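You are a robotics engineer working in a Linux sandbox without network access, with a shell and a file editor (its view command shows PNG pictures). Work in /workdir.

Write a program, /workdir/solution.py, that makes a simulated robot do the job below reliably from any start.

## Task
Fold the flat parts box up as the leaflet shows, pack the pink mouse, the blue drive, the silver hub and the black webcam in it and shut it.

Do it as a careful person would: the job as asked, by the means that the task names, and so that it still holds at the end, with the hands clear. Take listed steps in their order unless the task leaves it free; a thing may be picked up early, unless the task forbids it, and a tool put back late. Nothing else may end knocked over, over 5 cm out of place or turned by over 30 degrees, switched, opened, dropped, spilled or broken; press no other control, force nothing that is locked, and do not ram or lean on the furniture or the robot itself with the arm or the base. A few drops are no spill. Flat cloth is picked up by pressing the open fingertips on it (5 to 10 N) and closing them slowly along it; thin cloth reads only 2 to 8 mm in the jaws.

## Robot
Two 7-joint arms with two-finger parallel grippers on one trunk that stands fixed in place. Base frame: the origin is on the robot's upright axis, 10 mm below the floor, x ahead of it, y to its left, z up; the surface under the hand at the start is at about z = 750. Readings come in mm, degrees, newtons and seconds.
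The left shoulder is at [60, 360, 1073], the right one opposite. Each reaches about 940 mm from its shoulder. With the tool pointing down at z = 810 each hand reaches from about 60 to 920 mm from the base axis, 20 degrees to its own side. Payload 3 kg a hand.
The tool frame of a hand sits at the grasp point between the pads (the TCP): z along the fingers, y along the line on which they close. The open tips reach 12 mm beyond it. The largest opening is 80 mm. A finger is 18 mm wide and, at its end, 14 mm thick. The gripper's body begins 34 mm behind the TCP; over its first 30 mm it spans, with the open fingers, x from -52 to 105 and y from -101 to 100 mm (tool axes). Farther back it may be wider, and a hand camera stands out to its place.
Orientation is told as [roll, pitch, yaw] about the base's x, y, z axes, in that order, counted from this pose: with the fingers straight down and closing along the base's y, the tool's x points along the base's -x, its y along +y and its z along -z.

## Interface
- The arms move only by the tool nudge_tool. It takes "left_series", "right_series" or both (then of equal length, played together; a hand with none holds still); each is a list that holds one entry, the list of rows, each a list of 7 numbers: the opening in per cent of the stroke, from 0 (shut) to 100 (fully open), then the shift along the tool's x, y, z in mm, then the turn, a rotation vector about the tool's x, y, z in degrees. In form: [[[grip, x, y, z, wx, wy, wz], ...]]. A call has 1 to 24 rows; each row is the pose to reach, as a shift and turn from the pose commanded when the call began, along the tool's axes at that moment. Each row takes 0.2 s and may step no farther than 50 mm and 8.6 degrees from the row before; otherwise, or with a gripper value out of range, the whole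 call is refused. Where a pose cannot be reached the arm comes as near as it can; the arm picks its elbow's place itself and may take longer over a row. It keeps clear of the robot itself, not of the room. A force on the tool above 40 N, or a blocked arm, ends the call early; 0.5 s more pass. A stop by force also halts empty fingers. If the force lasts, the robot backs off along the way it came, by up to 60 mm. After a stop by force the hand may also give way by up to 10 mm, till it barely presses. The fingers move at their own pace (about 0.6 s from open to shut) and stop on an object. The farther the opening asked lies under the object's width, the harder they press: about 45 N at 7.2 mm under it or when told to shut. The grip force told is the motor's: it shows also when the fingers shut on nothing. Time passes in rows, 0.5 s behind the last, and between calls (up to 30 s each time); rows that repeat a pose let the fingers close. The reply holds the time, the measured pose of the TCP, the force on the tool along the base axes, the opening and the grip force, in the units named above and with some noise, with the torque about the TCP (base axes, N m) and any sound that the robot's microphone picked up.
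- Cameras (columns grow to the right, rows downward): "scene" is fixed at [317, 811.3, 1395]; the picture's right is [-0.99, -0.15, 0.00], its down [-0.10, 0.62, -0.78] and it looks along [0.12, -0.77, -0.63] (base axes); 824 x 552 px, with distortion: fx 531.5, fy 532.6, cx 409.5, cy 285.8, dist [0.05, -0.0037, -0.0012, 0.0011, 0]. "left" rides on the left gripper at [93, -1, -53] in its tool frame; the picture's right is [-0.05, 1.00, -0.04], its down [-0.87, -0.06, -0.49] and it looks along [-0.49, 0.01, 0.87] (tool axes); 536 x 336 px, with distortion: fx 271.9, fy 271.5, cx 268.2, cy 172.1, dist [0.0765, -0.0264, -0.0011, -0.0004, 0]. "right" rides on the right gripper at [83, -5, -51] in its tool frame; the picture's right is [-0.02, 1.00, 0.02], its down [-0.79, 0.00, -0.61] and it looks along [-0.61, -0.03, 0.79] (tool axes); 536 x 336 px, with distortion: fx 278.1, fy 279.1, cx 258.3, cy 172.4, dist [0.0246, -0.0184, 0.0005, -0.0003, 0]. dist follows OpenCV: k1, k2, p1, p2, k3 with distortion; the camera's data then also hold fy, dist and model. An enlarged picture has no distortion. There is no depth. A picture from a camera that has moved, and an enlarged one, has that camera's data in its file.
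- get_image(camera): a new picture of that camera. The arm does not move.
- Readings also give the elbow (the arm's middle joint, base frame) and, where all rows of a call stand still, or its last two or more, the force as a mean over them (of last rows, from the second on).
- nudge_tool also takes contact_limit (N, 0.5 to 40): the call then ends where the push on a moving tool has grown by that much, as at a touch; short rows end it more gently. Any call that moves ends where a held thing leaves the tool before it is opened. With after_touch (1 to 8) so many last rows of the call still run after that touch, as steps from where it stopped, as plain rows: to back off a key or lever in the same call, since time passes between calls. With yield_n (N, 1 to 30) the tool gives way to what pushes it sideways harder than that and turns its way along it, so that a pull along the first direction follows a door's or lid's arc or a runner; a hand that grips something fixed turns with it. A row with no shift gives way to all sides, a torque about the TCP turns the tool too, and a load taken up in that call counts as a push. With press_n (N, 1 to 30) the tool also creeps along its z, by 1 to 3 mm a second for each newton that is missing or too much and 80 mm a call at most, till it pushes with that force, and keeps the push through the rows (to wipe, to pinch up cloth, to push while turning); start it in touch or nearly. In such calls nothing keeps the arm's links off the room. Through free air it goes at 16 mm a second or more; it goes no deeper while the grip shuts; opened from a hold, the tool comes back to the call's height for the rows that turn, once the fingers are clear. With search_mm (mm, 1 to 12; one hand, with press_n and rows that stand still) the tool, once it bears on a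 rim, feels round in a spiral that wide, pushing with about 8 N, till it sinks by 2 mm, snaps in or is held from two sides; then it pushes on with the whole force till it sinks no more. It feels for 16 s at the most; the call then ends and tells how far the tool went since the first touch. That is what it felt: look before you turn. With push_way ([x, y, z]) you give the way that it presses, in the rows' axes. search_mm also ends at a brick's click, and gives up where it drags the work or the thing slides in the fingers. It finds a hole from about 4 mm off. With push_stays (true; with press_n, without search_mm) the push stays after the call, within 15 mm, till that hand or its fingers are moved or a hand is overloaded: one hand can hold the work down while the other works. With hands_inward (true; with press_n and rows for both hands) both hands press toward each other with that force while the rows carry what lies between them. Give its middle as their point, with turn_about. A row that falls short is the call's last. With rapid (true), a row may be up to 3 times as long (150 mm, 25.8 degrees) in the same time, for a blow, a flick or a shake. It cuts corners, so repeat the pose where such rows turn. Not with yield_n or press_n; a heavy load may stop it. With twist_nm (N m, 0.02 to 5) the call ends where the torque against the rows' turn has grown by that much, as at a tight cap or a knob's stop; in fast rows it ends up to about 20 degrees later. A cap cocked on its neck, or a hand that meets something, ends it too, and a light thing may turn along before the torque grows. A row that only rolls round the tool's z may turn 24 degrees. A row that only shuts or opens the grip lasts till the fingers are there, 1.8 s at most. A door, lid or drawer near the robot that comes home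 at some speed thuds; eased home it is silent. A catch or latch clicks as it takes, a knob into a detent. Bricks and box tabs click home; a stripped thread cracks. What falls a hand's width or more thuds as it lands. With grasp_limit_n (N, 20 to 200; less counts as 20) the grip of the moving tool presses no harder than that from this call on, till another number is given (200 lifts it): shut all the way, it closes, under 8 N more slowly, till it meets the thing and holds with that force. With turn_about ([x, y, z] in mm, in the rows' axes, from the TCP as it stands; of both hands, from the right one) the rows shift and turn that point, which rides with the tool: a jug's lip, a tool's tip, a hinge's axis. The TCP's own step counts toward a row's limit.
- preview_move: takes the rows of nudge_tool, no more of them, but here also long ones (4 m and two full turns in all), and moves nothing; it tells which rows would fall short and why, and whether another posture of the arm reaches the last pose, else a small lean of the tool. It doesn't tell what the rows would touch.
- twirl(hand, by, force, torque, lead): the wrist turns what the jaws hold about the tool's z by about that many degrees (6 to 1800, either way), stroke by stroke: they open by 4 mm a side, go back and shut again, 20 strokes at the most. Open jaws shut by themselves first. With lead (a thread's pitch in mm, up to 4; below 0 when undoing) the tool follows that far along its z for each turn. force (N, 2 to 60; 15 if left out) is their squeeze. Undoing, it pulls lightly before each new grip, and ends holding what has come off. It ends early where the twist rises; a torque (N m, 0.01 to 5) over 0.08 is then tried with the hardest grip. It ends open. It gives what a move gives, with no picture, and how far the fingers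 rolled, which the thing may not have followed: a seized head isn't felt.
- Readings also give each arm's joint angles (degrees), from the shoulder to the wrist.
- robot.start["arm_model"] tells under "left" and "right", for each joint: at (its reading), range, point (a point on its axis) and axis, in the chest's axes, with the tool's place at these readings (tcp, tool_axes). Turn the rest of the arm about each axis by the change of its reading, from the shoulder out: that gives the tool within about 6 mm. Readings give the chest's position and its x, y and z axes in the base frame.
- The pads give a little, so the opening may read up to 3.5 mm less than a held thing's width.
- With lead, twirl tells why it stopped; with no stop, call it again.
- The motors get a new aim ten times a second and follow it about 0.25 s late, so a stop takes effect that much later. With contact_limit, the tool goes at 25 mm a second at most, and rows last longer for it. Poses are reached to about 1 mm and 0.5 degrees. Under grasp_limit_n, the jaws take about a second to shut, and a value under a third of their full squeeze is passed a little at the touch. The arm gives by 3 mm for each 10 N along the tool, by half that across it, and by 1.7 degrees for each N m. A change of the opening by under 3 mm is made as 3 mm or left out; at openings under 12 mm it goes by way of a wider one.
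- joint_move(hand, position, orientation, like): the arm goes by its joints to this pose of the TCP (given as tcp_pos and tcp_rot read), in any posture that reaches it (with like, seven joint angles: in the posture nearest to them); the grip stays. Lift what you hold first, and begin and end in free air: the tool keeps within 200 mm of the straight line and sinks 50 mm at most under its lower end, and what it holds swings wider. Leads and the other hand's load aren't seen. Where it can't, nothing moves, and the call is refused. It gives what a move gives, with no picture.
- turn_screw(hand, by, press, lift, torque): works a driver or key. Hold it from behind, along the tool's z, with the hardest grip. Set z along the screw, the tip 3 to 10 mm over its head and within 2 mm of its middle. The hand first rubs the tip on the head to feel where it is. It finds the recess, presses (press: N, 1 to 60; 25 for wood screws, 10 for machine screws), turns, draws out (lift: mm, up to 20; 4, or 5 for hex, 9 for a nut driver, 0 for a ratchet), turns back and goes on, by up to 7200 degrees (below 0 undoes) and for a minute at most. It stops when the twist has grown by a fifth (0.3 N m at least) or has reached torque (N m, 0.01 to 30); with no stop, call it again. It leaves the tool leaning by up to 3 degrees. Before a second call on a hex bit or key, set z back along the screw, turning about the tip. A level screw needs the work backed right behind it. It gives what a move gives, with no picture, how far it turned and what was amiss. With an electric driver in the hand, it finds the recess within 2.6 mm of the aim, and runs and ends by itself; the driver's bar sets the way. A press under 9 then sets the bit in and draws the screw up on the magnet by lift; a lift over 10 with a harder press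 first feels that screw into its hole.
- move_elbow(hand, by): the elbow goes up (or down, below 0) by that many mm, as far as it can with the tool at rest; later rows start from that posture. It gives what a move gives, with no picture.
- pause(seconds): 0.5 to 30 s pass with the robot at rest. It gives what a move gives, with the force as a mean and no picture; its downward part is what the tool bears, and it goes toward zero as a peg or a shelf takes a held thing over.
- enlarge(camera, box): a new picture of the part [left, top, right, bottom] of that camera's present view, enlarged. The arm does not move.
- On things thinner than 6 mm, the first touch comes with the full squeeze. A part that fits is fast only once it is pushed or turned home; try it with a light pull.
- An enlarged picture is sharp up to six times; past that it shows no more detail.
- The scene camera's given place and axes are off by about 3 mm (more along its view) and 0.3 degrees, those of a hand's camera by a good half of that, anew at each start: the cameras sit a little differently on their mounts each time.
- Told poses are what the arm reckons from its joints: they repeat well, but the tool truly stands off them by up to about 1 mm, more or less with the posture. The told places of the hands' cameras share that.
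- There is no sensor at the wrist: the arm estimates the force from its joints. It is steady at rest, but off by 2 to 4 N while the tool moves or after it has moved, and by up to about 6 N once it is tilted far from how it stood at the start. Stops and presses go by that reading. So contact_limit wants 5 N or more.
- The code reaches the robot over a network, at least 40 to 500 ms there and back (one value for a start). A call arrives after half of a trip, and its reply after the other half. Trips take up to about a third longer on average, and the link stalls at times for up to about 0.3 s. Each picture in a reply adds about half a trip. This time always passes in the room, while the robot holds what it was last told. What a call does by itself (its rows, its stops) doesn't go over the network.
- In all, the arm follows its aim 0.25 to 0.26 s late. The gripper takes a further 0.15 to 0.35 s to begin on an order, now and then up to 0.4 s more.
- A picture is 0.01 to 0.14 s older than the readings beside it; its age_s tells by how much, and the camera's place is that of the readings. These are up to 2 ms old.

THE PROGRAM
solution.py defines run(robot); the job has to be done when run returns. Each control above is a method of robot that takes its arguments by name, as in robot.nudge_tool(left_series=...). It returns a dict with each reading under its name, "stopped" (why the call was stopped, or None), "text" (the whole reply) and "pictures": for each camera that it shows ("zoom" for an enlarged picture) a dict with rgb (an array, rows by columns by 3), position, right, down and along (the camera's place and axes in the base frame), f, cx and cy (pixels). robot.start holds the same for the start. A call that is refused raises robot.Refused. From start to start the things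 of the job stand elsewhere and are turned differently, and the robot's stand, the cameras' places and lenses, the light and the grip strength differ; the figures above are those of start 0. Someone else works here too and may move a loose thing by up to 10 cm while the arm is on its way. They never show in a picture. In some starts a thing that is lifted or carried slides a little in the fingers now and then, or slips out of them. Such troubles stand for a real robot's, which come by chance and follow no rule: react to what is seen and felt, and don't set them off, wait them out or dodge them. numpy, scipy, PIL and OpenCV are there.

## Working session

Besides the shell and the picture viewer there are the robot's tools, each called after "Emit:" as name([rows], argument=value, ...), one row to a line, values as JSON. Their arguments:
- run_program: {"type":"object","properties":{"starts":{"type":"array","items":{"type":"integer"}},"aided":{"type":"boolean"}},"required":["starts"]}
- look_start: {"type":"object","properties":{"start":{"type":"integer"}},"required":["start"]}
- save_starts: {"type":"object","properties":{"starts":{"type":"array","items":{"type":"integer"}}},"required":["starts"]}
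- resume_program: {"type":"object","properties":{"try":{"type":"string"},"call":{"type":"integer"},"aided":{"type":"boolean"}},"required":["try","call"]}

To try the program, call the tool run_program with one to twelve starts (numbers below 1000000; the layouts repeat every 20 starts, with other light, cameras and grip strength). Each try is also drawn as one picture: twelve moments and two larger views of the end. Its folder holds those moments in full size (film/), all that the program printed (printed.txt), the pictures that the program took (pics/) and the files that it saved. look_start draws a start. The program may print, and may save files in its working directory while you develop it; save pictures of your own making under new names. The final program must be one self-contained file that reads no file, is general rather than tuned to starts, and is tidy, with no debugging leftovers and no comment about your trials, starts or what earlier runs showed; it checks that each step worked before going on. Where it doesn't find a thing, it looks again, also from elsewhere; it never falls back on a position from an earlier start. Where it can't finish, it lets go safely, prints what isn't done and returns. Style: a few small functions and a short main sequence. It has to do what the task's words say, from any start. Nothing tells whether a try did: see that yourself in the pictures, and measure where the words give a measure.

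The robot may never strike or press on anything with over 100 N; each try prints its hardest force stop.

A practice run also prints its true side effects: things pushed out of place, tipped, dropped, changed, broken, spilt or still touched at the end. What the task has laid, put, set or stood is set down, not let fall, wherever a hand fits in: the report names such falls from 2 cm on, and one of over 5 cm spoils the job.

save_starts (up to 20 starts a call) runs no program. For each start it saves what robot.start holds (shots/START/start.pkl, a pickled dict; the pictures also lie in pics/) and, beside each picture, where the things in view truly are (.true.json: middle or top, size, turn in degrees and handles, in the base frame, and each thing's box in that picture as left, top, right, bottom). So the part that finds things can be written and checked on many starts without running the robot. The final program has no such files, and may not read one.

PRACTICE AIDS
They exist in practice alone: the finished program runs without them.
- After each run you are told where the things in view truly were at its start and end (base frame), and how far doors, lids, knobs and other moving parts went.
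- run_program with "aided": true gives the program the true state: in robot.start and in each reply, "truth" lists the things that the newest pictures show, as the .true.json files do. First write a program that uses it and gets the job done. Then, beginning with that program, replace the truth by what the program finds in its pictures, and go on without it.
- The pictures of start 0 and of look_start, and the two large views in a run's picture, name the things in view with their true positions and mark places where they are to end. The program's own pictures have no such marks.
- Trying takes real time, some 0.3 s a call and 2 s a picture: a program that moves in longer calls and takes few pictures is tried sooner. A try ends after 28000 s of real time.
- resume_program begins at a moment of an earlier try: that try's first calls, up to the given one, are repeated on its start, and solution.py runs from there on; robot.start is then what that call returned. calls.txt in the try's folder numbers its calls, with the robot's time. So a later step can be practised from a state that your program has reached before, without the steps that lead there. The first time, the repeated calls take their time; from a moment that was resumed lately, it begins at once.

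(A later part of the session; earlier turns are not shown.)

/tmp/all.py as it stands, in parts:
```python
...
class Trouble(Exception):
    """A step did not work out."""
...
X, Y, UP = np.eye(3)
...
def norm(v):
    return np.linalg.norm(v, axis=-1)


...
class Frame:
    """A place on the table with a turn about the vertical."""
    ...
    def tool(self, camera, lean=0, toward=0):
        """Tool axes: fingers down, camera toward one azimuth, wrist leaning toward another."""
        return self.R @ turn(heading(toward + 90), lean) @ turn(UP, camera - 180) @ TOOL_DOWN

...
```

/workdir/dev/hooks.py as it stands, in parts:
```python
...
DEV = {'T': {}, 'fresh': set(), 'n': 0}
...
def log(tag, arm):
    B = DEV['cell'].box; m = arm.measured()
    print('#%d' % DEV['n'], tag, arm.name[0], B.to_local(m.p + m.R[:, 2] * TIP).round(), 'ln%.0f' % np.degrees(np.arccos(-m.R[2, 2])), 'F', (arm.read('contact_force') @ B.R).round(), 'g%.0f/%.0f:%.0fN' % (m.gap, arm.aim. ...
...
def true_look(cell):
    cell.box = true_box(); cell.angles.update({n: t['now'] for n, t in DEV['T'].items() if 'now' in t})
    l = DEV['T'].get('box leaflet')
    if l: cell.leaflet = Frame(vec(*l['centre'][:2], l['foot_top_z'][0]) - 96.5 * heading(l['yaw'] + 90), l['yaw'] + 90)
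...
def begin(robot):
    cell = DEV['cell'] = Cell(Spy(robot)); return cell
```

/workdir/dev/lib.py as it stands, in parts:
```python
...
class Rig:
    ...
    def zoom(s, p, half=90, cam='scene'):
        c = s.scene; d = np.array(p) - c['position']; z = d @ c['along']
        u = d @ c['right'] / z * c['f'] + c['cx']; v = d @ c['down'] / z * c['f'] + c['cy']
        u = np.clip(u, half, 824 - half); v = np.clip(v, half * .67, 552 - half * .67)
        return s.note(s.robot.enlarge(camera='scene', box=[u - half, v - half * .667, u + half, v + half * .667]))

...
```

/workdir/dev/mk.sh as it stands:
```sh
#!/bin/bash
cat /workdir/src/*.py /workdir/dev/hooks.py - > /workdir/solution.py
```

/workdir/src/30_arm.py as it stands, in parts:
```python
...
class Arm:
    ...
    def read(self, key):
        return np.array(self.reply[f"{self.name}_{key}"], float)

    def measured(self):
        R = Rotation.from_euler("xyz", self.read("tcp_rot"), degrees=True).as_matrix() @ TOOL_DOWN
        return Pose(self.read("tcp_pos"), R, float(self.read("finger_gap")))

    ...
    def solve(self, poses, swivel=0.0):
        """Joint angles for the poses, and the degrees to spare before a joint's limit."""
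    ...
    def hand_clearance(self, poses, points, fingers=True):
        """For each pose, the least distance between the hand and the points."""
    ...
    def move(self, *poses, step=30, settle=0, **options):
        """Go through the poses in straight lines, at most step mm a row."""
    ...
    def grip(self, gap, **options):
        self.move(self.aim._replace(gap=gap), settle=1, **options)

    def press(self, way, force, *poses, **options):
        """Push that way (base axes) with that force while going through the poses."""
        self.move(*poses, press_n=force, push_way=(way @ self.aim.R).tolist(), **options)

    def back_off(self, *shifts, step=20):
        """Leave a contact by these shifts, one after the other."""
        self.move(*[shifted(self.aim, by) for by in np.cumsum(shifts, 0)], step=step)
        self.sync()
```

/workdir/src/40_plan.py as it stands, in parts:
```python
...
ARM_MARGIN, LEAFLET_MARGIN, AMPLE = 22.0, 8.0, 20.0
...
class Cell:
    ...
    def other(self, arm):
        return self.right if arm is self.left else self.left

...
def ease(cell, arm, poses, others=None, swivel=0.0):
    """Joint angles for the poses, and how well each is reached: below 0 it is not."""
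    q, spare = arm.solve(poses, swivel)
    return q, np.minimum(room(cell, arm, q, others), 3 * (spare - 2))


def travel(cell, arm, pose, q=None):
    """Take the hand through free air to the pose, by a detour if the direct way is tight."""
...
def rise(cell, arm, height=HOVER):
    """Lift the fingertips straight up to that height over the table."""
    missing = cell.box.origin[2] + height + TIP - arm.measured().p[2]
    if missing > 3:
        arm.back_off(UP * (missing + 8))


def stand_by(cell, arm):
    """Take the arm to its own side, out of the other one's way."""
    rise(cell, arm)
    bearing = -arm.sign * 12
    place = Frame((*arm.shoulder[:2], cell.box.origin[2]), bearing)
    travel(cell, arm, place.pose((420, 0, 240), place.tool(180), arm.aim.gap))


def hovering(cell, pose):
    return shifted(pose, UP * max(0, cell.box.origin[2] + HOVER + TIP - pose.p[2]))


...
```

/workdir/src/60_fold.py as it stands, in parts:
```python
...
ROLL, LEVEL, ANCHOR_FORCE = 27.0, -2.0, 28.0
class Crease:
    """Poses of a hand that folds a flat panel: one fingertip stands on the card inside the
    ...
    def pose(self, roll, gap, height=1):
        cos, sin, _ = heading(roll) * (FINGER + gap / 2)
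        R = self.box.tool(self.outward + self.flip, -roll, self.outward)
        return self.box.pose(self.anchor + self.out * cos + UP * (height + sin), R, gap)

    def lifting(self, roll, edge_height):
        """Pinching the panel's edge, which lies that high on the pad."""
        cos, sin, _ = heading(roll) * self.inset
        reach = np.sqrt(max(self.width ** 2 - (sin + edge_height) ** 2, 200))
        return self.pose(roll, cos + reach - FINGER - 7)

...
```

Emit:
run_program(starts=[14], aided=true)

```text
start 14: the program crashed; ended at 47 s after 26 calls; force stops 1, the hardest at 51 N; side effects: sp box is still touched; picture: runs/034_start14/film.png
truly, at the start (base frame, mm): flat parts box middle [458.0, 160.0, 745.0], turned -8.0 degrees; pink mouse middle [379.0, -285.0, 759.0], turned -151.0 degrees; flat parts box inside top [459.0, 162.0, 746.0], turned -8.0 degrees; blue drive middle [465.0, -179.0, 752.0], turned 73.0 degrees; silver hub middle [340.0, -162.0, 752.0], turned 83.0 degrees; black webcam middle [654.0, -156.0, 756.0], turned 141.0 degrees; box leaflet middle [772.0, 241.0, 876.0], turned -85.0 degrees; flat parts box right side middle [581.0, 143.0, 745.0], turned to 0.0 degrees (shut 90.0, open 0.0); flat parts box right back ear middle [596.0, 246.0, 745.0], turned to 0.0 degrees (shut 90.0, open 0.0); flat parts box right front ear middle [566.0, 37.0, 745.0], turned to -0.0 degrees (shut 90.0, open 0.0); flat parts box back wall middle [473.0, 263.0, 745.0], turned to -0.0 degrees (shut 90.0, open 0.0); flat parts box front wall middle [444.0, 57.0, 745.0], turned to -0.0 degrees (shut 90.0, open 0.0); flat parts box right lid wing middle [600.0, 348.0, 745.0], turned to 0.0 degrees (shut 90.0, open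 0.0); flat parts box wall top middle [440.0, 31.0, 745.0], turned to -0.0 degrees (shut 90.0, open 0.0); flat parts box inner wall middle [437.0, 6.0, 745.0], turned to 0.0 degrees (shut 90.0, open 0.0); flat parts box lid middle [487.0, 361.0, 745.0], turned to 0.0 degrees (shut 90.0, open 0.0)
truly, at the end (base frame, mm): flat parts box middle [453.0, 165.0, 745.0], turned -9.0 degrees; pink mouse middle [379.0, -285.0, 759.0], turned -151.0 degrees; flat parts box inside top [453.0, 167.0, 746.0], turned -9.0 degrees; blue drive middle [465.0, -179.0, 752.0], turned 73.0 degrees; silver hub middle [340.0, -162.0, 752.0], turned 83.0 degrees; black webcam middle [654.0, -156.0, 756.0], turned 141.0 degrees; flat parts box left side middle [330.0, 183.0, 745.0], turned to 0.1 degrees (shut 90.0, open 0.0); flat parts box left back ear middle [346.0, 286.0, 745.0], turned to 0.1 degrees (shut 90.0, open 0.0); flat parts box left front ear middle [315.0, 78.0, 745.0], turned to 0.1 degrees (shut 90.0, open 0.0); flat parts box front wall middle [438.0, 62.0, 745.0], turned to 0.1 degrees (shut 90.0, open 0.0); flat parts box back wall middle [468.0, 268.0, 745.0], turned to 0.0 degrees (shut 90.0, open 0.0); flat parts box wall top middle [434.0, 36.0, 745.0], turned to -0.0 degrees (shut 90.0, open 0.0); flat parts box inner wall middle [430.0, 11.0, 745.0], turned to -0.0 degrees (shut 90.0, open 0.0); flat parts box left lid wing middle [370.0, 386.0, 745.0], turned to 0.0 degrees (shut 90.0, open 0.0); flat parts box right side middle [575.0, 147.0, 750.0], turned to 13.3 degrees (shut 90.0, open 0.0); flat parts box lid middle [483.0, 366.0, 745.0], turned to -0.0 degrees (shut 90.0, open 0.0)
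truly, parts that move: flat parts box right side turns from 90 (shut) to 0 (open) degrees: 0 at the start, 0 to 32.3 on the way, 13.3 at the end; flat parts box right back ear turns from 90 (shut) to 0 (open) degrees: 0 at the start, 0 to 0 on the way, 0 at the end; flat parts box right front ear turns from 90 (shut) to 0 (open) degrees: -0 at the start, -0 to -0 on the way, 0 at the end; flat parts box back wall turns from 90 (shut) to 0 (open) degrees: -0 at the start, -0 to -0 on the way, 0 at the end; flat parts box front wall turns from 90 (shut) to 0 (open) degrees: -0 at the start, -0 to 0.1 on the way, 0.1 at the end; flat parts box right lid wing turns from 90 (shut) to 0 (open) degrees: 0 at the start, 0 to 0.1 on the way, 0.1 at the end; flat parts box wall top turns from 90 (shut) to 0 (open) degrees: -0 at the start, -0 to -0 on the way, -0 at the end; flat parts box inner wall turns from 90 (shut) to 0 (open) degrees: 0 at the start, 0 to 0 on the way, -0 at the end
#5 touch l [110.   0.   2.] ln2 F [-3.  2.  9.] g80/80:0N box 458,160,-8 
#6 pinch l [109.   0.   2.] ln2 F [ 4.  3. 19.] g71/69:9N box 457,160,-8 
#7 roll 6 l [109.   0.   6.] ln5 F [ 4.  3. 26.] g71/69:7N box 457,160,-8 rs=10
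[ 0.3  1.4 -0.1]
#8 roll 12 l [108.   0.  11.] ln11 F [ 8.  4. 24.] g70/67:6N box 457,160,-8 rs=21
[ 0.2  1.4 -0.1]
#9 roll 18 l [106.   0.  15.] ln17 F [ 7.  3. 26.] g68/65:9N box 457,160,-8 rs=32
[ 0.1  1.1 -0. ]
#10 roll 24 l [100.   0.  18.] ln23 F [ 3.  4. 25.] g60/61:0N box 457,160,-8 rs=13
[ 0.1  1.1 -0.1]
#11 roll 30 l [96. -0. 21.] ln30 F [ 5.  2. 22.] g55/57:0N box 457,160,-8 
[0.2 0.8 0.1]
#13 off l [94. -0. 30.] ln30 F [ 1. -0. -0.] g80/80:0N box 445,163,-8 
#19 touch r [-111.    0.    3.] ln2 F [-2. -4.  9.] g80/80:0N box 445,163,-8 
#20 pinch r [-108.    2.    3.] ln2 F [-6. -7. 21.] g72/71:3N box 447,165,-8 
#21 roll 6 r [-107.    2.    7.] ln4 F [-10.  -5.  24.] g72/71:2N box 448,165,-8 ls=9
[-0.3 -1.1 -0.2]
#22 roll 12 r [-105.    3.   11.] ln10 F [-11.  -5.  25.] g69/70:0N box 448,165,-8 ls=0
[-0.1 -1.2 -0.2]
#23 roll 18 r [-104.    3.   15.] ln16 F [-9. -2. 25.] g69/67:0N box 448,165,-8 
[-0.3 -0.8 -0.1]
#24 roll 24 r [-100.    3.   19.] ln22 F [-7. -5. 27.] g63/64:0N box 448,165,-8 
[-0.1 -0.7 -0.1]
#25 roll 30 r [-95.   3.  23.] ln29 F [-6. -2. 25.] g58/60:0N box 448,165,-8 
[-0.1 -0.7 -0.1]
   #26 stopped in row 1 (right hand): the force on the tool passed its limit at 51 N (the readings are from after the stop); the commanded pose is now the measured one
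Traceback (most recent call last):
  File "solution.py", line 619, in run
    arm.grip(80); arm.back_off(UP * 20); log('off', arm)
    ~~~~~~~~^^^^
  File "solution.py", line 288, in grip
    self.move(self.aim._replace(gap=gap), settle=1, **options)
    ~~~~~~~~~^^^^^^^^^^^^^^^^^^^^^^^^^^^^^^^^^^^^^^^^^^^^^^^^^
  File "solution.py", line 275, in move
    self.check()
    ~~~~~~~~~~^^
  File "solution.py", line 281, in check
    raise Trouble(f"the {self.name} arm: {problem}")
<run_path>.Trouble: the right arm: stopped in row 1 (right hand): the force on the tool passed its limit at 51 N (the readings are from after the stop); the commanded pose is now the measured one
```

```bash
cd /workdir
dev/mk.sh <<'E'
def run(robot):
    cell = begin(robot); true_look(cell)
    for arm, name, flip in ((cell.left, 'right side', 90), (cell.right, 'left side', 90)):
        stand_by(cell, cell.other(arm)); true_look(cell)
        c = Crease(cell.box, name, 45, 0, flip)
        travel(cell, arm, hovering(cell, c.pose(LEVEL, c.wide)))
        arm.move(c.pose(-1.5, c.wide, 9), step=20)
        arm.move(c.pose(-1.5, c.wide), step=3)
        def go(tag, force, sq, *keys):
            rows = [c.pose(*k) for (a, b) in zip(keys, keys[1:]) for k in np.linspace(a[:2], b[:2], b[2] + 1)[1:]]
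            arm.press(-UP, force, *rows, push_stays=True, grasp_limit_n=sq); log(tag, arm)
        try:
            go('lift1', 26, 20, (-1.5, 80), (-1.5, 80, 3), (-1.5, 73, 2), (-1.5, 70, 2), (19, 58, 10), (19, 58, 1))
            go('open1', 12, 20, (19, 64), (15, 80, 4), (0, 80, 4))
            go('lift2', 24, 20, (0, 80), (0, 69, 4), (27, 48, 12), (27, 48, 1))
            go('open2', 12, 20, (27, 56), (20, 76, 5), (3, 76, 4))
            go('lift3', 22, 25, (3, 76), (3, 62, 4), (18, 42, 8), (18, 42, 1))
            go('bend', 22, 35, (18, 42), (26, 26, 5), (26, 17, 3), (26, 17, 2))
            go('open3', 12, 35, (26, 17), (15, 60, 11), (15, 60, 1))
        except Trouble as e:
            log('stop', arm)
        arm.back_off(UP * 15); arm.grip(80); arm.back_off(UP * 40); log('off', arm)
E
```

```text
(no output)
```

Emit:
run_program(starts=[14], aided=true)

```text
start 14: the program ran to its end; ended at 42 s after 19 calls; force stops 2, the hardest at 44 N; side effects: none; picture: runs/035_start14/film.png
truly, at the start (base frame, mm): flat parts box middle [458.0, 160.0, 745.0], turned -8.0 degrees; pink mouse middle [379.0, -285.0, 759.0], turned -151.0 degrees; flat parts box inside top [459.0, 162.0, 746.0], turned -8.0 degrees; blue drive middle [465.0, -179.0, 752.0], turned 73.0 degrees; silver hub middle [340.0, -162.0, 752.0], turned 83.0 degrees; black webcam middle [654.0, -156.0, 756.0], turned 141.0 degrees; box leaflet middle [772.0, 241.0, 876.0], turned -85.0 degrees; flat parts box right side middle [581.0, 143.0, 745.0], turned to 0.0 degrees (shut 90.0, open 0.0); flat parts box right back ear middle [596.0, 246.0, 745.0], turned to 0.0 degrees (shut 90.0, open 0.0); flat parts box right front ear middle [566.0, 37.0, 745.0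], turned to -0.0 degrees (shut 90.0, open 0.0); flat parts box back wall middle [473.0, 263.0, 745.0], turned to -0.0 degrees (shut 90.0, open 0.0); flat parts box front wall middle [444.0, 57.0, 745.0], turned to -0.0 degrees (shut 90.0, open 0.0); flat parts box right lid wing middle [600.0, 348.0, 745.0], turned to 0.0 degrees (shut 90.0, open 0.0); flat parts box wall top middle [440.0, 31.0, 745.0], turned to -0.0 degrees (shut 90.0, open 0.0); flat parts box inner wall middle [437.0, 6.0, 745.0], turned to 0.0 degrees (shut 90.0, open 0.0); flat parts box lid middle [487.0, 361.0, 745.0], turned to 0.0 degrees (shut 90.0, open 0.0)
truly, at the end (base frame, mm): flat parts box middle [462.0, 162.0, 745.0], turned -8.0 degrees; pink mouse middle [379.0, -285.0, 759.0], turned -151.0 degrees; flat parts box inside top [463.0, 164.0, 746.0], turned -8.0 degrees; silver hub middle [340.0, -162.0, 752.0], turned 83.0 degrees; black webcam middle [654.0, -156.0, 756.0], turned 141.0 degrees; flat parts box left side middle [339.0, 180.0, 745.0], turned to 0.3 degrees (shut 90.0, open 0.0); flat parts box left front ear middle [324.0, 74.0, 745.0], turned to 0.0 degrees (shut 90.0, open 0.0); flat parts box left back ear middle [355.0, 283.0, 745.0], turned to 0.1 degrees (shut 90.0, open 0.0); flat parts box front wall middle [447.0, 59.0, 745.0], turned to 0.0 degrees (shut 90.0, open 0.0); flat parts box back wall middle [478.0, 265.0, 745.0], turned to -0.0 degrees (shut 90.0, open 0.0); flat parts box wall top middle [443.0, 33.0, 745.0], turned to -0.0 degrees (shut 90.0, open 0.0); flat parts box inner wall middle [439.0, 8.0, 745.0], turned to -0.0 degrees (shut 90.0, open 0.0); flat parts box left lid wing middle [380.0, 383.0, 745.0], turned to 0.0 degrees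 (shut 90.0, open 0.0); flat parts box lid middle [492.0, 363.0, 745.0], turned to -0.0 degrees (shut 90.0, open 0.0); flat parts box right side middle [585.0, 144.0, 745.0], turned to 0.9 degrees (shut 90.0, open 0.0); flat parts box lid flap middle [506.0, 456.0, 745.0], turned to 0.0 degrees (shut 90.0, open 0.0)
truly, parts that move: flat parts box right side turns from 90 (shut) to 0 (open) degrees: 0 at the start, 0 to 0.9 on the way, 0.9 at the end; flat parts box right back ear turns from 90 (shut) to 0 (open) degrees: 0 at the start, 0 to 0 on the way, 0 at the end; flat parts box right front ear turns from 90 (shut) to 0 (open) degrees: -0 at the start, -0 to -0 on the way, 0 at the end; flat parts box back wall turns from 90 (shut) to 0 (open) degrees: -0 at the start, -0 to -0 on the way, -0 at the end; flat parts box front wall turns from 90 (shut) to 0 (open) degrees: -0 at the start, -0 to -0 on the way, 0 at the end; flat parts box right lid wing turns from 90 (shut) to 0 (open) degrees: 0 at the start, 0 to 0 on the way, 0 at the end; flat parts box wall top turns from 90 (shut) to 0 (open) degrees: -0 at the start, -0 to -0 on the way, -0 at the end; flat parts box inner wall turns from 90 (shut) to 0 (open) degrees: 0 at the start, 0 to 0 on the way, -0 at the end
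   #6 stopped in row 10 (left hand): the force on the tool passed its limit at 44 N (the readings are from after the stop); the commanded pose is now the measured one
#6 stop l [110.   0.   3.] ln1 F [ 2. -1.  1.] g79/58:0N box 454,161,-8 
#9 off l [110.   0.  58.] ln0 F [ 3.  0. -1.] g80/80:0N box 455,161,-8 
   #16 stopped in row 9 (right hand): the force on the tool passed its limit at 40 N (the readings are from after the stop); the commanded pose is now the measured one
#16 stop r [-108.    3.    4.] ln2 F [-1.  0.  0.] g68/58:1N box 463,162,-8 
#19 off r [-109.    2.   58.] ln2 F [ 0.  1. -0.] g80/80:0N box 462,162,-8
```

```bash
cd /workdir
dev/mk.sh <<'E'
def run(robot):
    cell = begin(robot); true_look(cell)
    for arm, name, flip, level in ((cell.left, 'right side', 90, -2), (cell.right, 'left side', 90, -2.5)):
        stand_by(cell, cell.other(arm)); true_look(cell)
        c = Crease(cell.box, name, 45, 0, flip)
        travel(cell, arm, hovering(cell, c.pose(LEVEL, c.wide)))
        arm.move(c.pose(level, c.wide, 9), step=20)
        def go(tag, sq, *keys):
            rows = [c.pose(*k) for (a, b) in zip(keys, keys[1:]) for k in np.linspace(a[:3], b[:3], b[3] + 1)[1:]]
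            arm.move(*rows, grasp_limit_n=sq); log(tag, arm)
        try:
            go('down', 20, (level, 80, 9), (level, 80, -6, 6), (level, 80, -6, 2)); print(arm.read('ft_torque'))
            go('pinch', 20, (level, 80, -6), (level, 70, -6, 3), (level, 70, -6, 2)); print(arm.read('ft_torque'))
            go('lift1', 20, (level, 70, -6), (19, 58, -6, 10), (19, 58, -6, 1))
            go('open1', 20, (19, 64, -3), (15, 80, -1, 4), (0, 80, -5, 4))
            go('lift2', 20, (0, 80, -5), (0, 69, -5, 4), (27, 48, -5, 12), (27, 48, -5, 1))
            go('open2', 20, (27, 56, -3), (20, 76, -1, 5), (3, 76, -4, 4))
            go('lift3', 25, (3, 76, -4), (3, 62, -4, 4), (18, 42, -4, 8), (18, 42, -4, 1))
            go('bend', 35, (18, 42, -4), (26, 26, -4, 5), (26, 17, -4, 3), (26, 17, -4, 2))
            go('open3', 35, (26, 17, -2), (15, 60, -1, 11), (15, 60, -1, 1))
        except Trouble as e:
            log('stop', arm)
        arm.back_off(UP * 15); arm.grip(80); arm.back_off(UP * 40); log('off', arm)
E
```

```text
(no output)
```

Emit:
run_program(starts=[14], aided=true)

```text
start 14: the program ran to its end; ended at 55 s after 27 calls; force stops 1, the hardest at 47 N; side effects: none; picture: runs/036_start14/film.png
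truly, at the start (base frame, mm): flat parts box middle [458.0, 160.0, 745.0], turned -8.0 degrees; pink mouse middle [379.0, -285.0, 759.0], turned -151.0 degrees; flat parts box inside top [459.0, 162.0, 746.0], turned -8.0 degrees; blue drive middle [465.0, -179.0, 752.0], turned 73.0 degrees; silver hub middle [340.0, -162.0, 752.0], turned 83.0 degrees; black webcam middle [654.0, -156.0, 756.0], turned 141.0 degrees; box leaflet middle [772.0, 241.0, 876.0], turned -85.0 degrees; flat parts box right side middle [581.0, 143.0, 745.0], turned to 0.0 degrees (shut 90.0, open 0.0); flat parts box right back ear middle [596.0, 246.0, 745.0], turned to 0.0 degrees (shut 90.0, open 0.0); flat parts box right front ear middle [566.0, 37.0, 745.0], turned to -0.0 degrees (shut 90.0, open 0.0); flat parts box back wall middle [473.0, 263.0, 745.0], turned to -0.0 degrees (shut 90.0, open 0.0); flat parts box front wall middle [444.0, 57.0, 745.0], turned to -0.0 degrees (shut 90.0, open 0.0); flat parts box right lid wing middle [600.0, 348.0, 745.0], turned to 0.0 degrees (shut 90.0, open 0.0); flat parts box wall top middle [440.0, 31.0, 745.0], turned to -0.0 degrees (shut 90.0, open 0.0); flat parts box inner wall middle [437.0, 6.0, 745.0], turned to 0.0 degrees (shut 90.0, open 0.0); flat parts box lid middle [487.0, 361.0, 745.0], turned to 0.0 degrees (shut 90.0, open 0.0)
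truly, at the end (base frame, mm): flat parts box middle [460.0, 162.0, 745.0], turned -8.0 degrees; pink mouse middle [379.0, -285.0, 759.0], turned -151.0 degrees; flat parts box inside top [461.0, 163.0, 746.0], turned -8.0 degrees; silver hub middle [340.0, -162.0, 752.0], turned 83.0 degrees; black webcam middle [654.0, -156.0, 756.0], turned 141.0 degrees; flat parts box left side middle [337.0, 179.0, 745.0], turned to 0.1 degrees (shut 90.0, open 0.0); flat parts box left back ear middle [352.0, 282.0, 745.0], turned to 0.1 degrees (shut 90.0, open 0.0); flat parts box left front ear middle [323.0, 73.0, 745.0], turned to 0.0 degrees (shut 90.0, open 0.0); flat parts box front wall middle [446.0, 58.0, 745.0], turned to 0.0 degrees (shut 90.0, open 0.0); flat parts box back wall middle [475.0, 265.0, 745.0], turned to -0.0 degrees (shut 90.0, open 0.0); flat parts box wall top middle [442.0, 33.0, 745.0], turned to -0.0 degrees (shut 90.0, open 0.0); flat parts box inner wall middle [439.0, 8.0, 745.0], turned to -0.0 degrees (shut 90.0, open 0.0); flat parts box left lid wing middle [376.0, 382.0, 745.0], turned to 0.0 degrees (shut 90.0, open 0.0); flat parts box lid middle [489.0, 363.0, 745.0], turned to 0.0 degrees (shut 90.0, open 0.0); flat parts box right side middle [583.0, 144.0, 745.0], turned to 0.6 degrees (shut 90.0, open 0.0); flat parts box lid flap middle [502.0, 457.0, 745.0], turned to 0.0 degrees (shut 90.0, open 0.0)
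truly, parts that move: flat parts box right side turns from 90 (shut) to 0 (open) degrees: 0 at the start, 0 to 0.8 on the way, 0.6 at the end; flat parts box right back ear turns from 90 (shut) to 0 (open) degrees: 0 at the start, 0 to 0 on the way, 0 at the end; flat parts box right front ear turns from 90 (shut) to 0 (open) degrees: -0 at the start, -0 to -0 on the way, 0 at the end; flat parts box back wall turns from 90 (shut) to 0 (open) degrees: -0 at the start, -0 to -0 on the way, -0 at the end; flat parts box front wall turns from 90 (shut) to 0 (open) degrees: -0 at the start, -0 to -0 on the way, 0 at the end; flat parts box right lid wing turns from 90 (shut) to 0 (open) degrees: 0 at the start, 0 to 0 on the way, 0 at the end; flat parts box wall top turns from 90 (shut) to 0 (open) degrees: -0 at the start, -0 to -0 on the way, -0 at the end; flat parts box inner wall turns from 90 (shut) to 0 (open) degrees: 0 at the start, 0 to 0 on the way, -0 at the end
#5 down l [111.   0.   2.] ln2 F [-10.   3.  24.] g80/80:0N box 458,160,-8 
[ 0.  -0.1 -0. ]
#6 pinch l [111.   0.   2.] ln2 F [ 8.  1. 18.] g74/70:13N box 460,160,-8 
[ 0.2  0.3 -0.1]
#7 lift1 l [100.  -0.  16.] ln19 F [ 5.  1. 13.] g57/58:0N box 453,161,-8 
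#8 open1 l [111.  -1.   2.] ln1 F [-1.  1. 17.] g80/80:1N box 451,161,-8 
#9 lift2 l [93. -0. 19.] ln27 F [ 6.  1. 16.] g49/48:0N box 452,161,-8 
#10 open2 l [109.  -1.   5.] ln2 F [ 0.  0. 13.] g76/76:0N box 449,161,-8 
#11 lift3 l [92. -0. 13.] ln18 F [ 6.  1. 11.] g41/42:0N box 452,161,-8 
#12 bend l [80. -0. 12.] ln26 F [ 8.  0. 14.] g16/17:0N box 453,161,-8 
#13 open3 l [98. -0. 14.] ln15 F [-2. -1.  8.] g60/60:0N box 448,161,-8 
#16 off l [99.  0. 65.] ln15 F [ 3.  0. -0.] g80/80:0N box 448,161,-8 
#22 down r [-110.   -0.    3.] ln2 F [ -5. -10.  25.] g80/80:0N box 448,161,-8 
[-0.1  0.3  0.2]
#23 pinch r [-110.    1.    3.] ln2 F [-14. -11.  26.] g72/70:6N box 448,162,-8 
[0.3 0.4 0.1]
   #24 stopped in row 5 (right hand): the force on the tool passed its limit at 47 N (the readings are from after the stop); the commanded pose is now the measured one
#24 stop r [-104.    3.    7.] ln3 F [ 1. -1.  1.] g68/58:0N box 461,162,-8 
#27 off r [-104.    2.   61.] ln3 F [-1. -1. -0.] g80/80:0N box 460,162,-8
```

```bash
cd /workdir && dev/mk.sh <<'E'
def run(robot):
    cell = begin(robot); true_look(cell); arm = cell.right
    cell.box = Frame((448, 161, 743.5), -8)
    c = Crease(cell.box, 'left side', 45, 0, 90)
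    arm.aim = c.pose(-2.5, 70, -6); arm.reply = cell.robot.start
    def shot(): cell.robot.enlarge(camera='right', box=[120, 150, 400, 270])
    shot()
    try:
        for k in np.linspace((-2.5, 70, -6), (19, 58, -6), 11)[1:]:
            arm.move(c.pose(*k)); log('r%.0f' % k[0], arm); print(arm.read('ft_torque'))
            if k[0] < 9: shot()
    except Trouble: log('stop', arm); shot()
E
```

```text
(no output)
```

Emit:
resume_program(try="036_start14", call=23, aided=true)

```text
start 14: the program ran to its end; ended at 62 s after 20 calls; force stops 0; side effects: sp box is still touched; picture: runs/037_start14/film.png
truly, at the start (base frame, mm): flat parts box middle [458.0, 160.0, 745.0], turned -8.0 degrees; pink mouse middle [379.0, -285.0, 759.0], turned -151.0 degrees; flat parts box inside top [459.0, 162.0, 746.0], turned -8.0 degrees; blue drive middle [465.0, -179.0, 752.0], turned 73.0 degrees; silver hub middle [340.0, -162.0, 752.0], turned 83.0 degrees; black webcam middle [654.0, -156.0, 756.0], turned 141.0 degrees; box leaflet middle [772.0, 241.0, 876.0], turned -85.0 degrees; flat parts box right side middle [581.0, 143.0, 745.0], turned to 0.0 degrees (shut 90.0, open 0.0); flat parts box right back ear middle [596.0, 246.0, 745.0], turned to 0.0 degrees (shut 90.0, open 0.0); flat parts box right front ear middle [566.0, 37.0, 745.0], turned to -0.0 degrees (shut 90.0, open 0.0); flat parts box back wall middle [473.0, 263.0, 745.0], turned to -0.0 degrees (shut 90.0, open 0.0); flat parts box front wall middle [444.0, 57.0, 745.0], turned to -0.0 degrees (shut 90.0, open 0.0); flat parts box right lid wing middle [600.0, 348.0, 745.0], turned to 0.0 degrees (shut 90.0, open 0.0); flat parts box wall top middle [440.0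, 31.0, 745.0], turned to -0.0 degrees (shut 90.0, open 0.0); flat parts box inner wall middle [437.0, 6.0, 745.0], turned to 0.0 degrees (shut 90.0, open 0.0); flat parts box lid middle [487.0, 361.0, 745.0], turned to 0.0 degrees (shut 90.0, open 0.0)
truly, at the end (base frame, mm): flat parts box middle [457.0, 162.0, 745.0], turned -8.0 degrees; pink mouse middle [379.0, -285.0, 759.0], turned -151.0 degrees; flat parts box inside top [457.0, 164.0, 746.0], turned -8.0 degrees; blue drive middle [465.0, -179.0, 752.0], turned 73.0 degrees; silver hub middle [340.0, -162.0, 752.0], turned 83.0 degrees; black webcam middle [654.0, -156.0, 756.0], turned 141.0 degrees; flat parts box left side middle [334.0, 181.0, 745.0], turned to 0.0 degrees (shut 90.0, open 0.0); flat parts box left front ear middle [318.0, 75.0, 745.0], turned to 0.1 degrees (shut 90.0, open 0.0); flat parts box left back ear middle [349.0, 283.0, 745.0], turned to 0.1 degrees (shut 90.0, open 0.0); flat parts box front wall middle [441.0, 59.0, 745.0], turned to 0.0 degrees (shut 90.0, open 0.0); flat parts box back wall middle [472.0, 266.0, 745.0], turned to 0.0 degrees (shut 90.0, open 0.0); flat parts box left lid wing middle [374.0, 383.0, 745.0], turned to 0.0 degrees (shut 90.0, open 0.0); flat parts box right side middle [579.0, 144.0, 745.0], turned to 0.6 degrees (shut 90.0, open 0.0); flat parts box lid middle [486.0, 364.0, 745.0], turned to -0.0 degrees (shut 90.0, open 0.0); flat parts box right back ear middle [594.0, 247.0, 745.0], turned to 0.0 degrees (shut 90.0, open 0.0); flat parts box right front ear middle [564.0, 39.0, 745.0], turned to -0.0 degrees (shut 90.0, open 0.0)
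truly, parts that move: flat parts box right side turns from 90 (shut) to 0 (open) degrees: 0 at the start, 0 to 0.8 on the way, 0.6 at the end; flat parts box right back ear turns from 90 (shut) to 0 (open) degrees: 0 at the start, 0 to 0 on the way, 0 at the end; flat parts box right front ear turns from 90 (shut) to 0 (open) degrees: -0 at the start, -0 to -0 on the way, -0 at the end; flat parts box back wall turns from 90 (shut) to 0 (open) degrees: -0 at the start, -0 to -0 on the way, 0 at the end; flat parts box front wall turns from 90 (shut) to 0 (open) degrees: -0 at the start, -0 to -0 on the way, 0 at the end; flat parts box right lid wing turns from 90 (shut) to 0 (open) degrees: 0 at the start, 0 to 0 on the way, 0 at the end; flat parts box wall top turns from 90 (shut) to 0 (open) degrees: -0 at the start, -0 to -0 on the way, -0 at the end; flat parts box inner wall turns from 90 (shut) to 0 (open) degrees: 0 at the start, 0 to 0 on the way, -0 at the end
#6 r-0 r [-106.    3.    3.] ln1 F [-10.  -3.  17.] g70/69:4N box 453,163,-8 
[-0.2 -1.2  0.1]
#8 r2 r [-105.    3.    4.] ln1 F [-7. -2. 15.] g68/68:4N box 456,163,-8 ls=3
[ 0.  -0.8  0. ]
#10 r4 r [-104.    3.    6.] ln3 F [-7. -1. 14.] g68/66:3N box 456,163,-8 ls=7
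[-0.1 -0.9 -0.1]
#12 r6 r [-102.    3.    7.] ln5 F [-4. -1. 16.] g64/65:0N box 457,162,-8 ls=0
[-0.3 -0.7 -0. ]
#14 r8 r [-102.    3.    8.] ln7 F [-6.  2. 14.] g64/64:0N box 457,162,-8 
[-0.3 -0.8 -0.1]
#16 r10 r [-101.    3.   10.] ln9 F [-9. -2. 15.] g64/63:0N box 457,162,-8 
[-0.4 -0.8 -0.1]
#17 r13 r [-99.   2.  11.] ln11 F [-4.  0. 17.] g60/62:0N box 456,163,-8 
[-0.2 -0.6  0.1]
#18 r15 r [-98.   2.  13.] ln13 F [-4.  0. 16.] g60/60:0N box 456,163,-8 
[-0.2 -0.7  0. ]
#19 r17 r [-98.   3.  14.] ln16 F [-4.  0. 17.] g59/59:0N box 456,163,-8 
[-0.1 -0.5 -0.1]
#20 r19 r [-97.   2.  15.] ln18 F [-8.  0. 17.] g59/58:0N box 457,162,-8 
[-0.  -0.7 -0.1]
```

```bash
cd /workdir && python3 -c "
import cv2,glob,numpy as np
fs=sorted(glob.glob('runs/037*/pics/*zoom.png'))
ims=[cv2.imread(f) for f in fs[:4]]
cv2.imwrite('pics/m.png',np.clip(1.3*np.vstack([np.hstack(ims[:2]),np.hstack(ims[2:])]),0,255))"
```

```text
[ WARN:0@0.067] global loadsave.cpp:1063 imwrite_ Unsupported depth image for selected encoder is fallbacked to CV_8U.
```

View /workdir/pics/m.png

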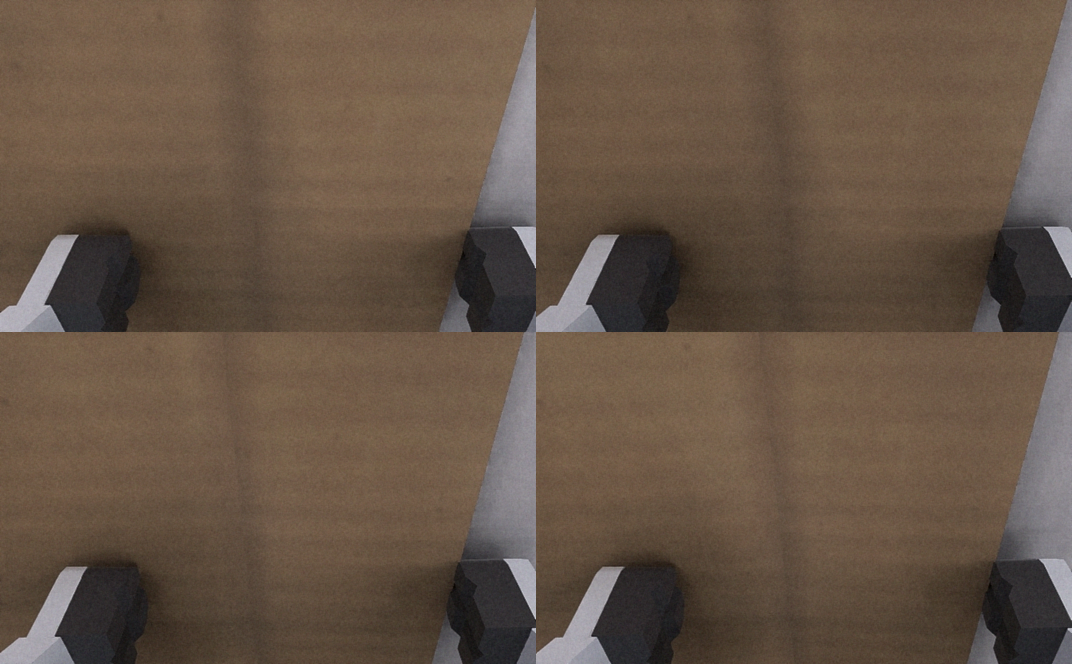

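```bash
cd /workdir
python3 - <<'E'
s=open('src/40_plan.py').read()
s=s.replace('''def stand_by(cell, arm):
    """Take the arm to its own side, out of the other one's way."""
    rise(cell, arm)
    bearing = -arm.sign * 12
    place = Frame((*arm.shoulder[:2], cell.box.origin[2]), bearing)
    travel(cell, arm, place.pose((420, 0, 240), place.tool(180), arm.aim.gap))
''','''def parking(cell, arm):
    place = Frame((*arm.shoulder[:2], cell.box.origin[2]), -arm.sign * 12)
    return place.pose((420, 0, 240), place.tool(180), arm.aim.gap)


def stand_by(cell, arm):
    """Take the arm to its own side, out of the other one's way."""
    if norm(parking(cell, arm).p - arm.aim.p) > 20:
        rise(cell, arm)
        travel(cell, arm, parking(cell, arm))


def choose(cell, ways, obstacles=()):
    """Of the ways (arm, poses, cost) for one hand alone, the index of the best."""
    scores = []
    for arm, poses, cost in ways:
        other = cell.other(arm)
        path = [hovering(cell, poses[0]), *poses, hovering(cell, poses[-1])]
        q, spare = ease(cell, arm, path, other.solve([parking(cell, other)])[0])
        free = 5 * (arm.hand_clearance(poses, obstacles).min() - 1.5)
        spare = min(spare.min(), free, AMPLE, 90 - np.ptp(q[:, 6]))
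        scores.append(spare - cost if spare > -8 else -np.inf)
    if max(scores) == -np.inf:
        raise Trouble("no hand finds room")
    return int(np.argmax(scores))
''')
open('src/40_plan.py','w').write(s)
E
dev/mk.sh <<'E'
def run(robot):
    cell = begin(robot); true_look(cell)
    for name, w, st in (('right side', 45, 0), ('left side', 45, 0), ('right wing', 36, 215), ('left wing', 36, 215), ('flap', 36, 0)):
      try:
        opts = [(arm, Crease(cell.box, name, w, st + d, flip), abs(d) / 5) for arm, flip, d in product(cell.arms, (90, -90), (0, 25, -25))]
        arm, c, _ = opts[choose(cell, [(a, [c.pose(LEVEL, c.wide), c.pose(ROLL, 17)], k) for a, c, k in opts])]
        stand_by(cell, cell.other(arm))
        travel(cell, arm, hovering(cell, c.pose(LEVEL, c.wide)))
      except Trouble as e:
        print(name, e); continue
      arm.move(c.pose(LEVEL, c.wide, 9), step=20); arm.move(c.pose(LEVEL, c.wide), step=3)
      out = []
      def go(*keys):
          arm.press(-UP, 29, *[c.pose(r, g)._replace(gap=t) for r, g, t in keys], push_stays=True, grasp_limit_n=20)
          out.append('%.0f/g%.0f/%.0fN/P%.0f' % (DEV['T'][name]['now'], arm.measured().gap, arm.read('grip_force'), arm.read('contact_force')[2]))
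      W = c.wide
      try:
          go(*[(LEVEL, W, W)] * 5)
          go((LEVEL, W, W - 3.1), (LEVEL, W - 3, W - 3.1), (LEVEL, W - 4, W - 6.2), (LEVEL, W - 4, W - 6.2), (LEVEL, W - 5, W - 6.2))
          for k, r in enumerate((2, 6, 10, 14, 18, 22)):
              g = c.lifting(r, 0).gap + 6
              go((r - 2, g, W - 12.4 - 3.1 * (k // 2)), (r, g, W - 12.4 - 3.1 * (k // 2)))
      except Trouble as e:
          pass
      print(name, arm.name, *out)
      arm.back_off(UP * 14, step=5); arm.grip(80); rise(cell, arm); log('off', arm); true_look(cell)
E
```

```text
(no output)
```

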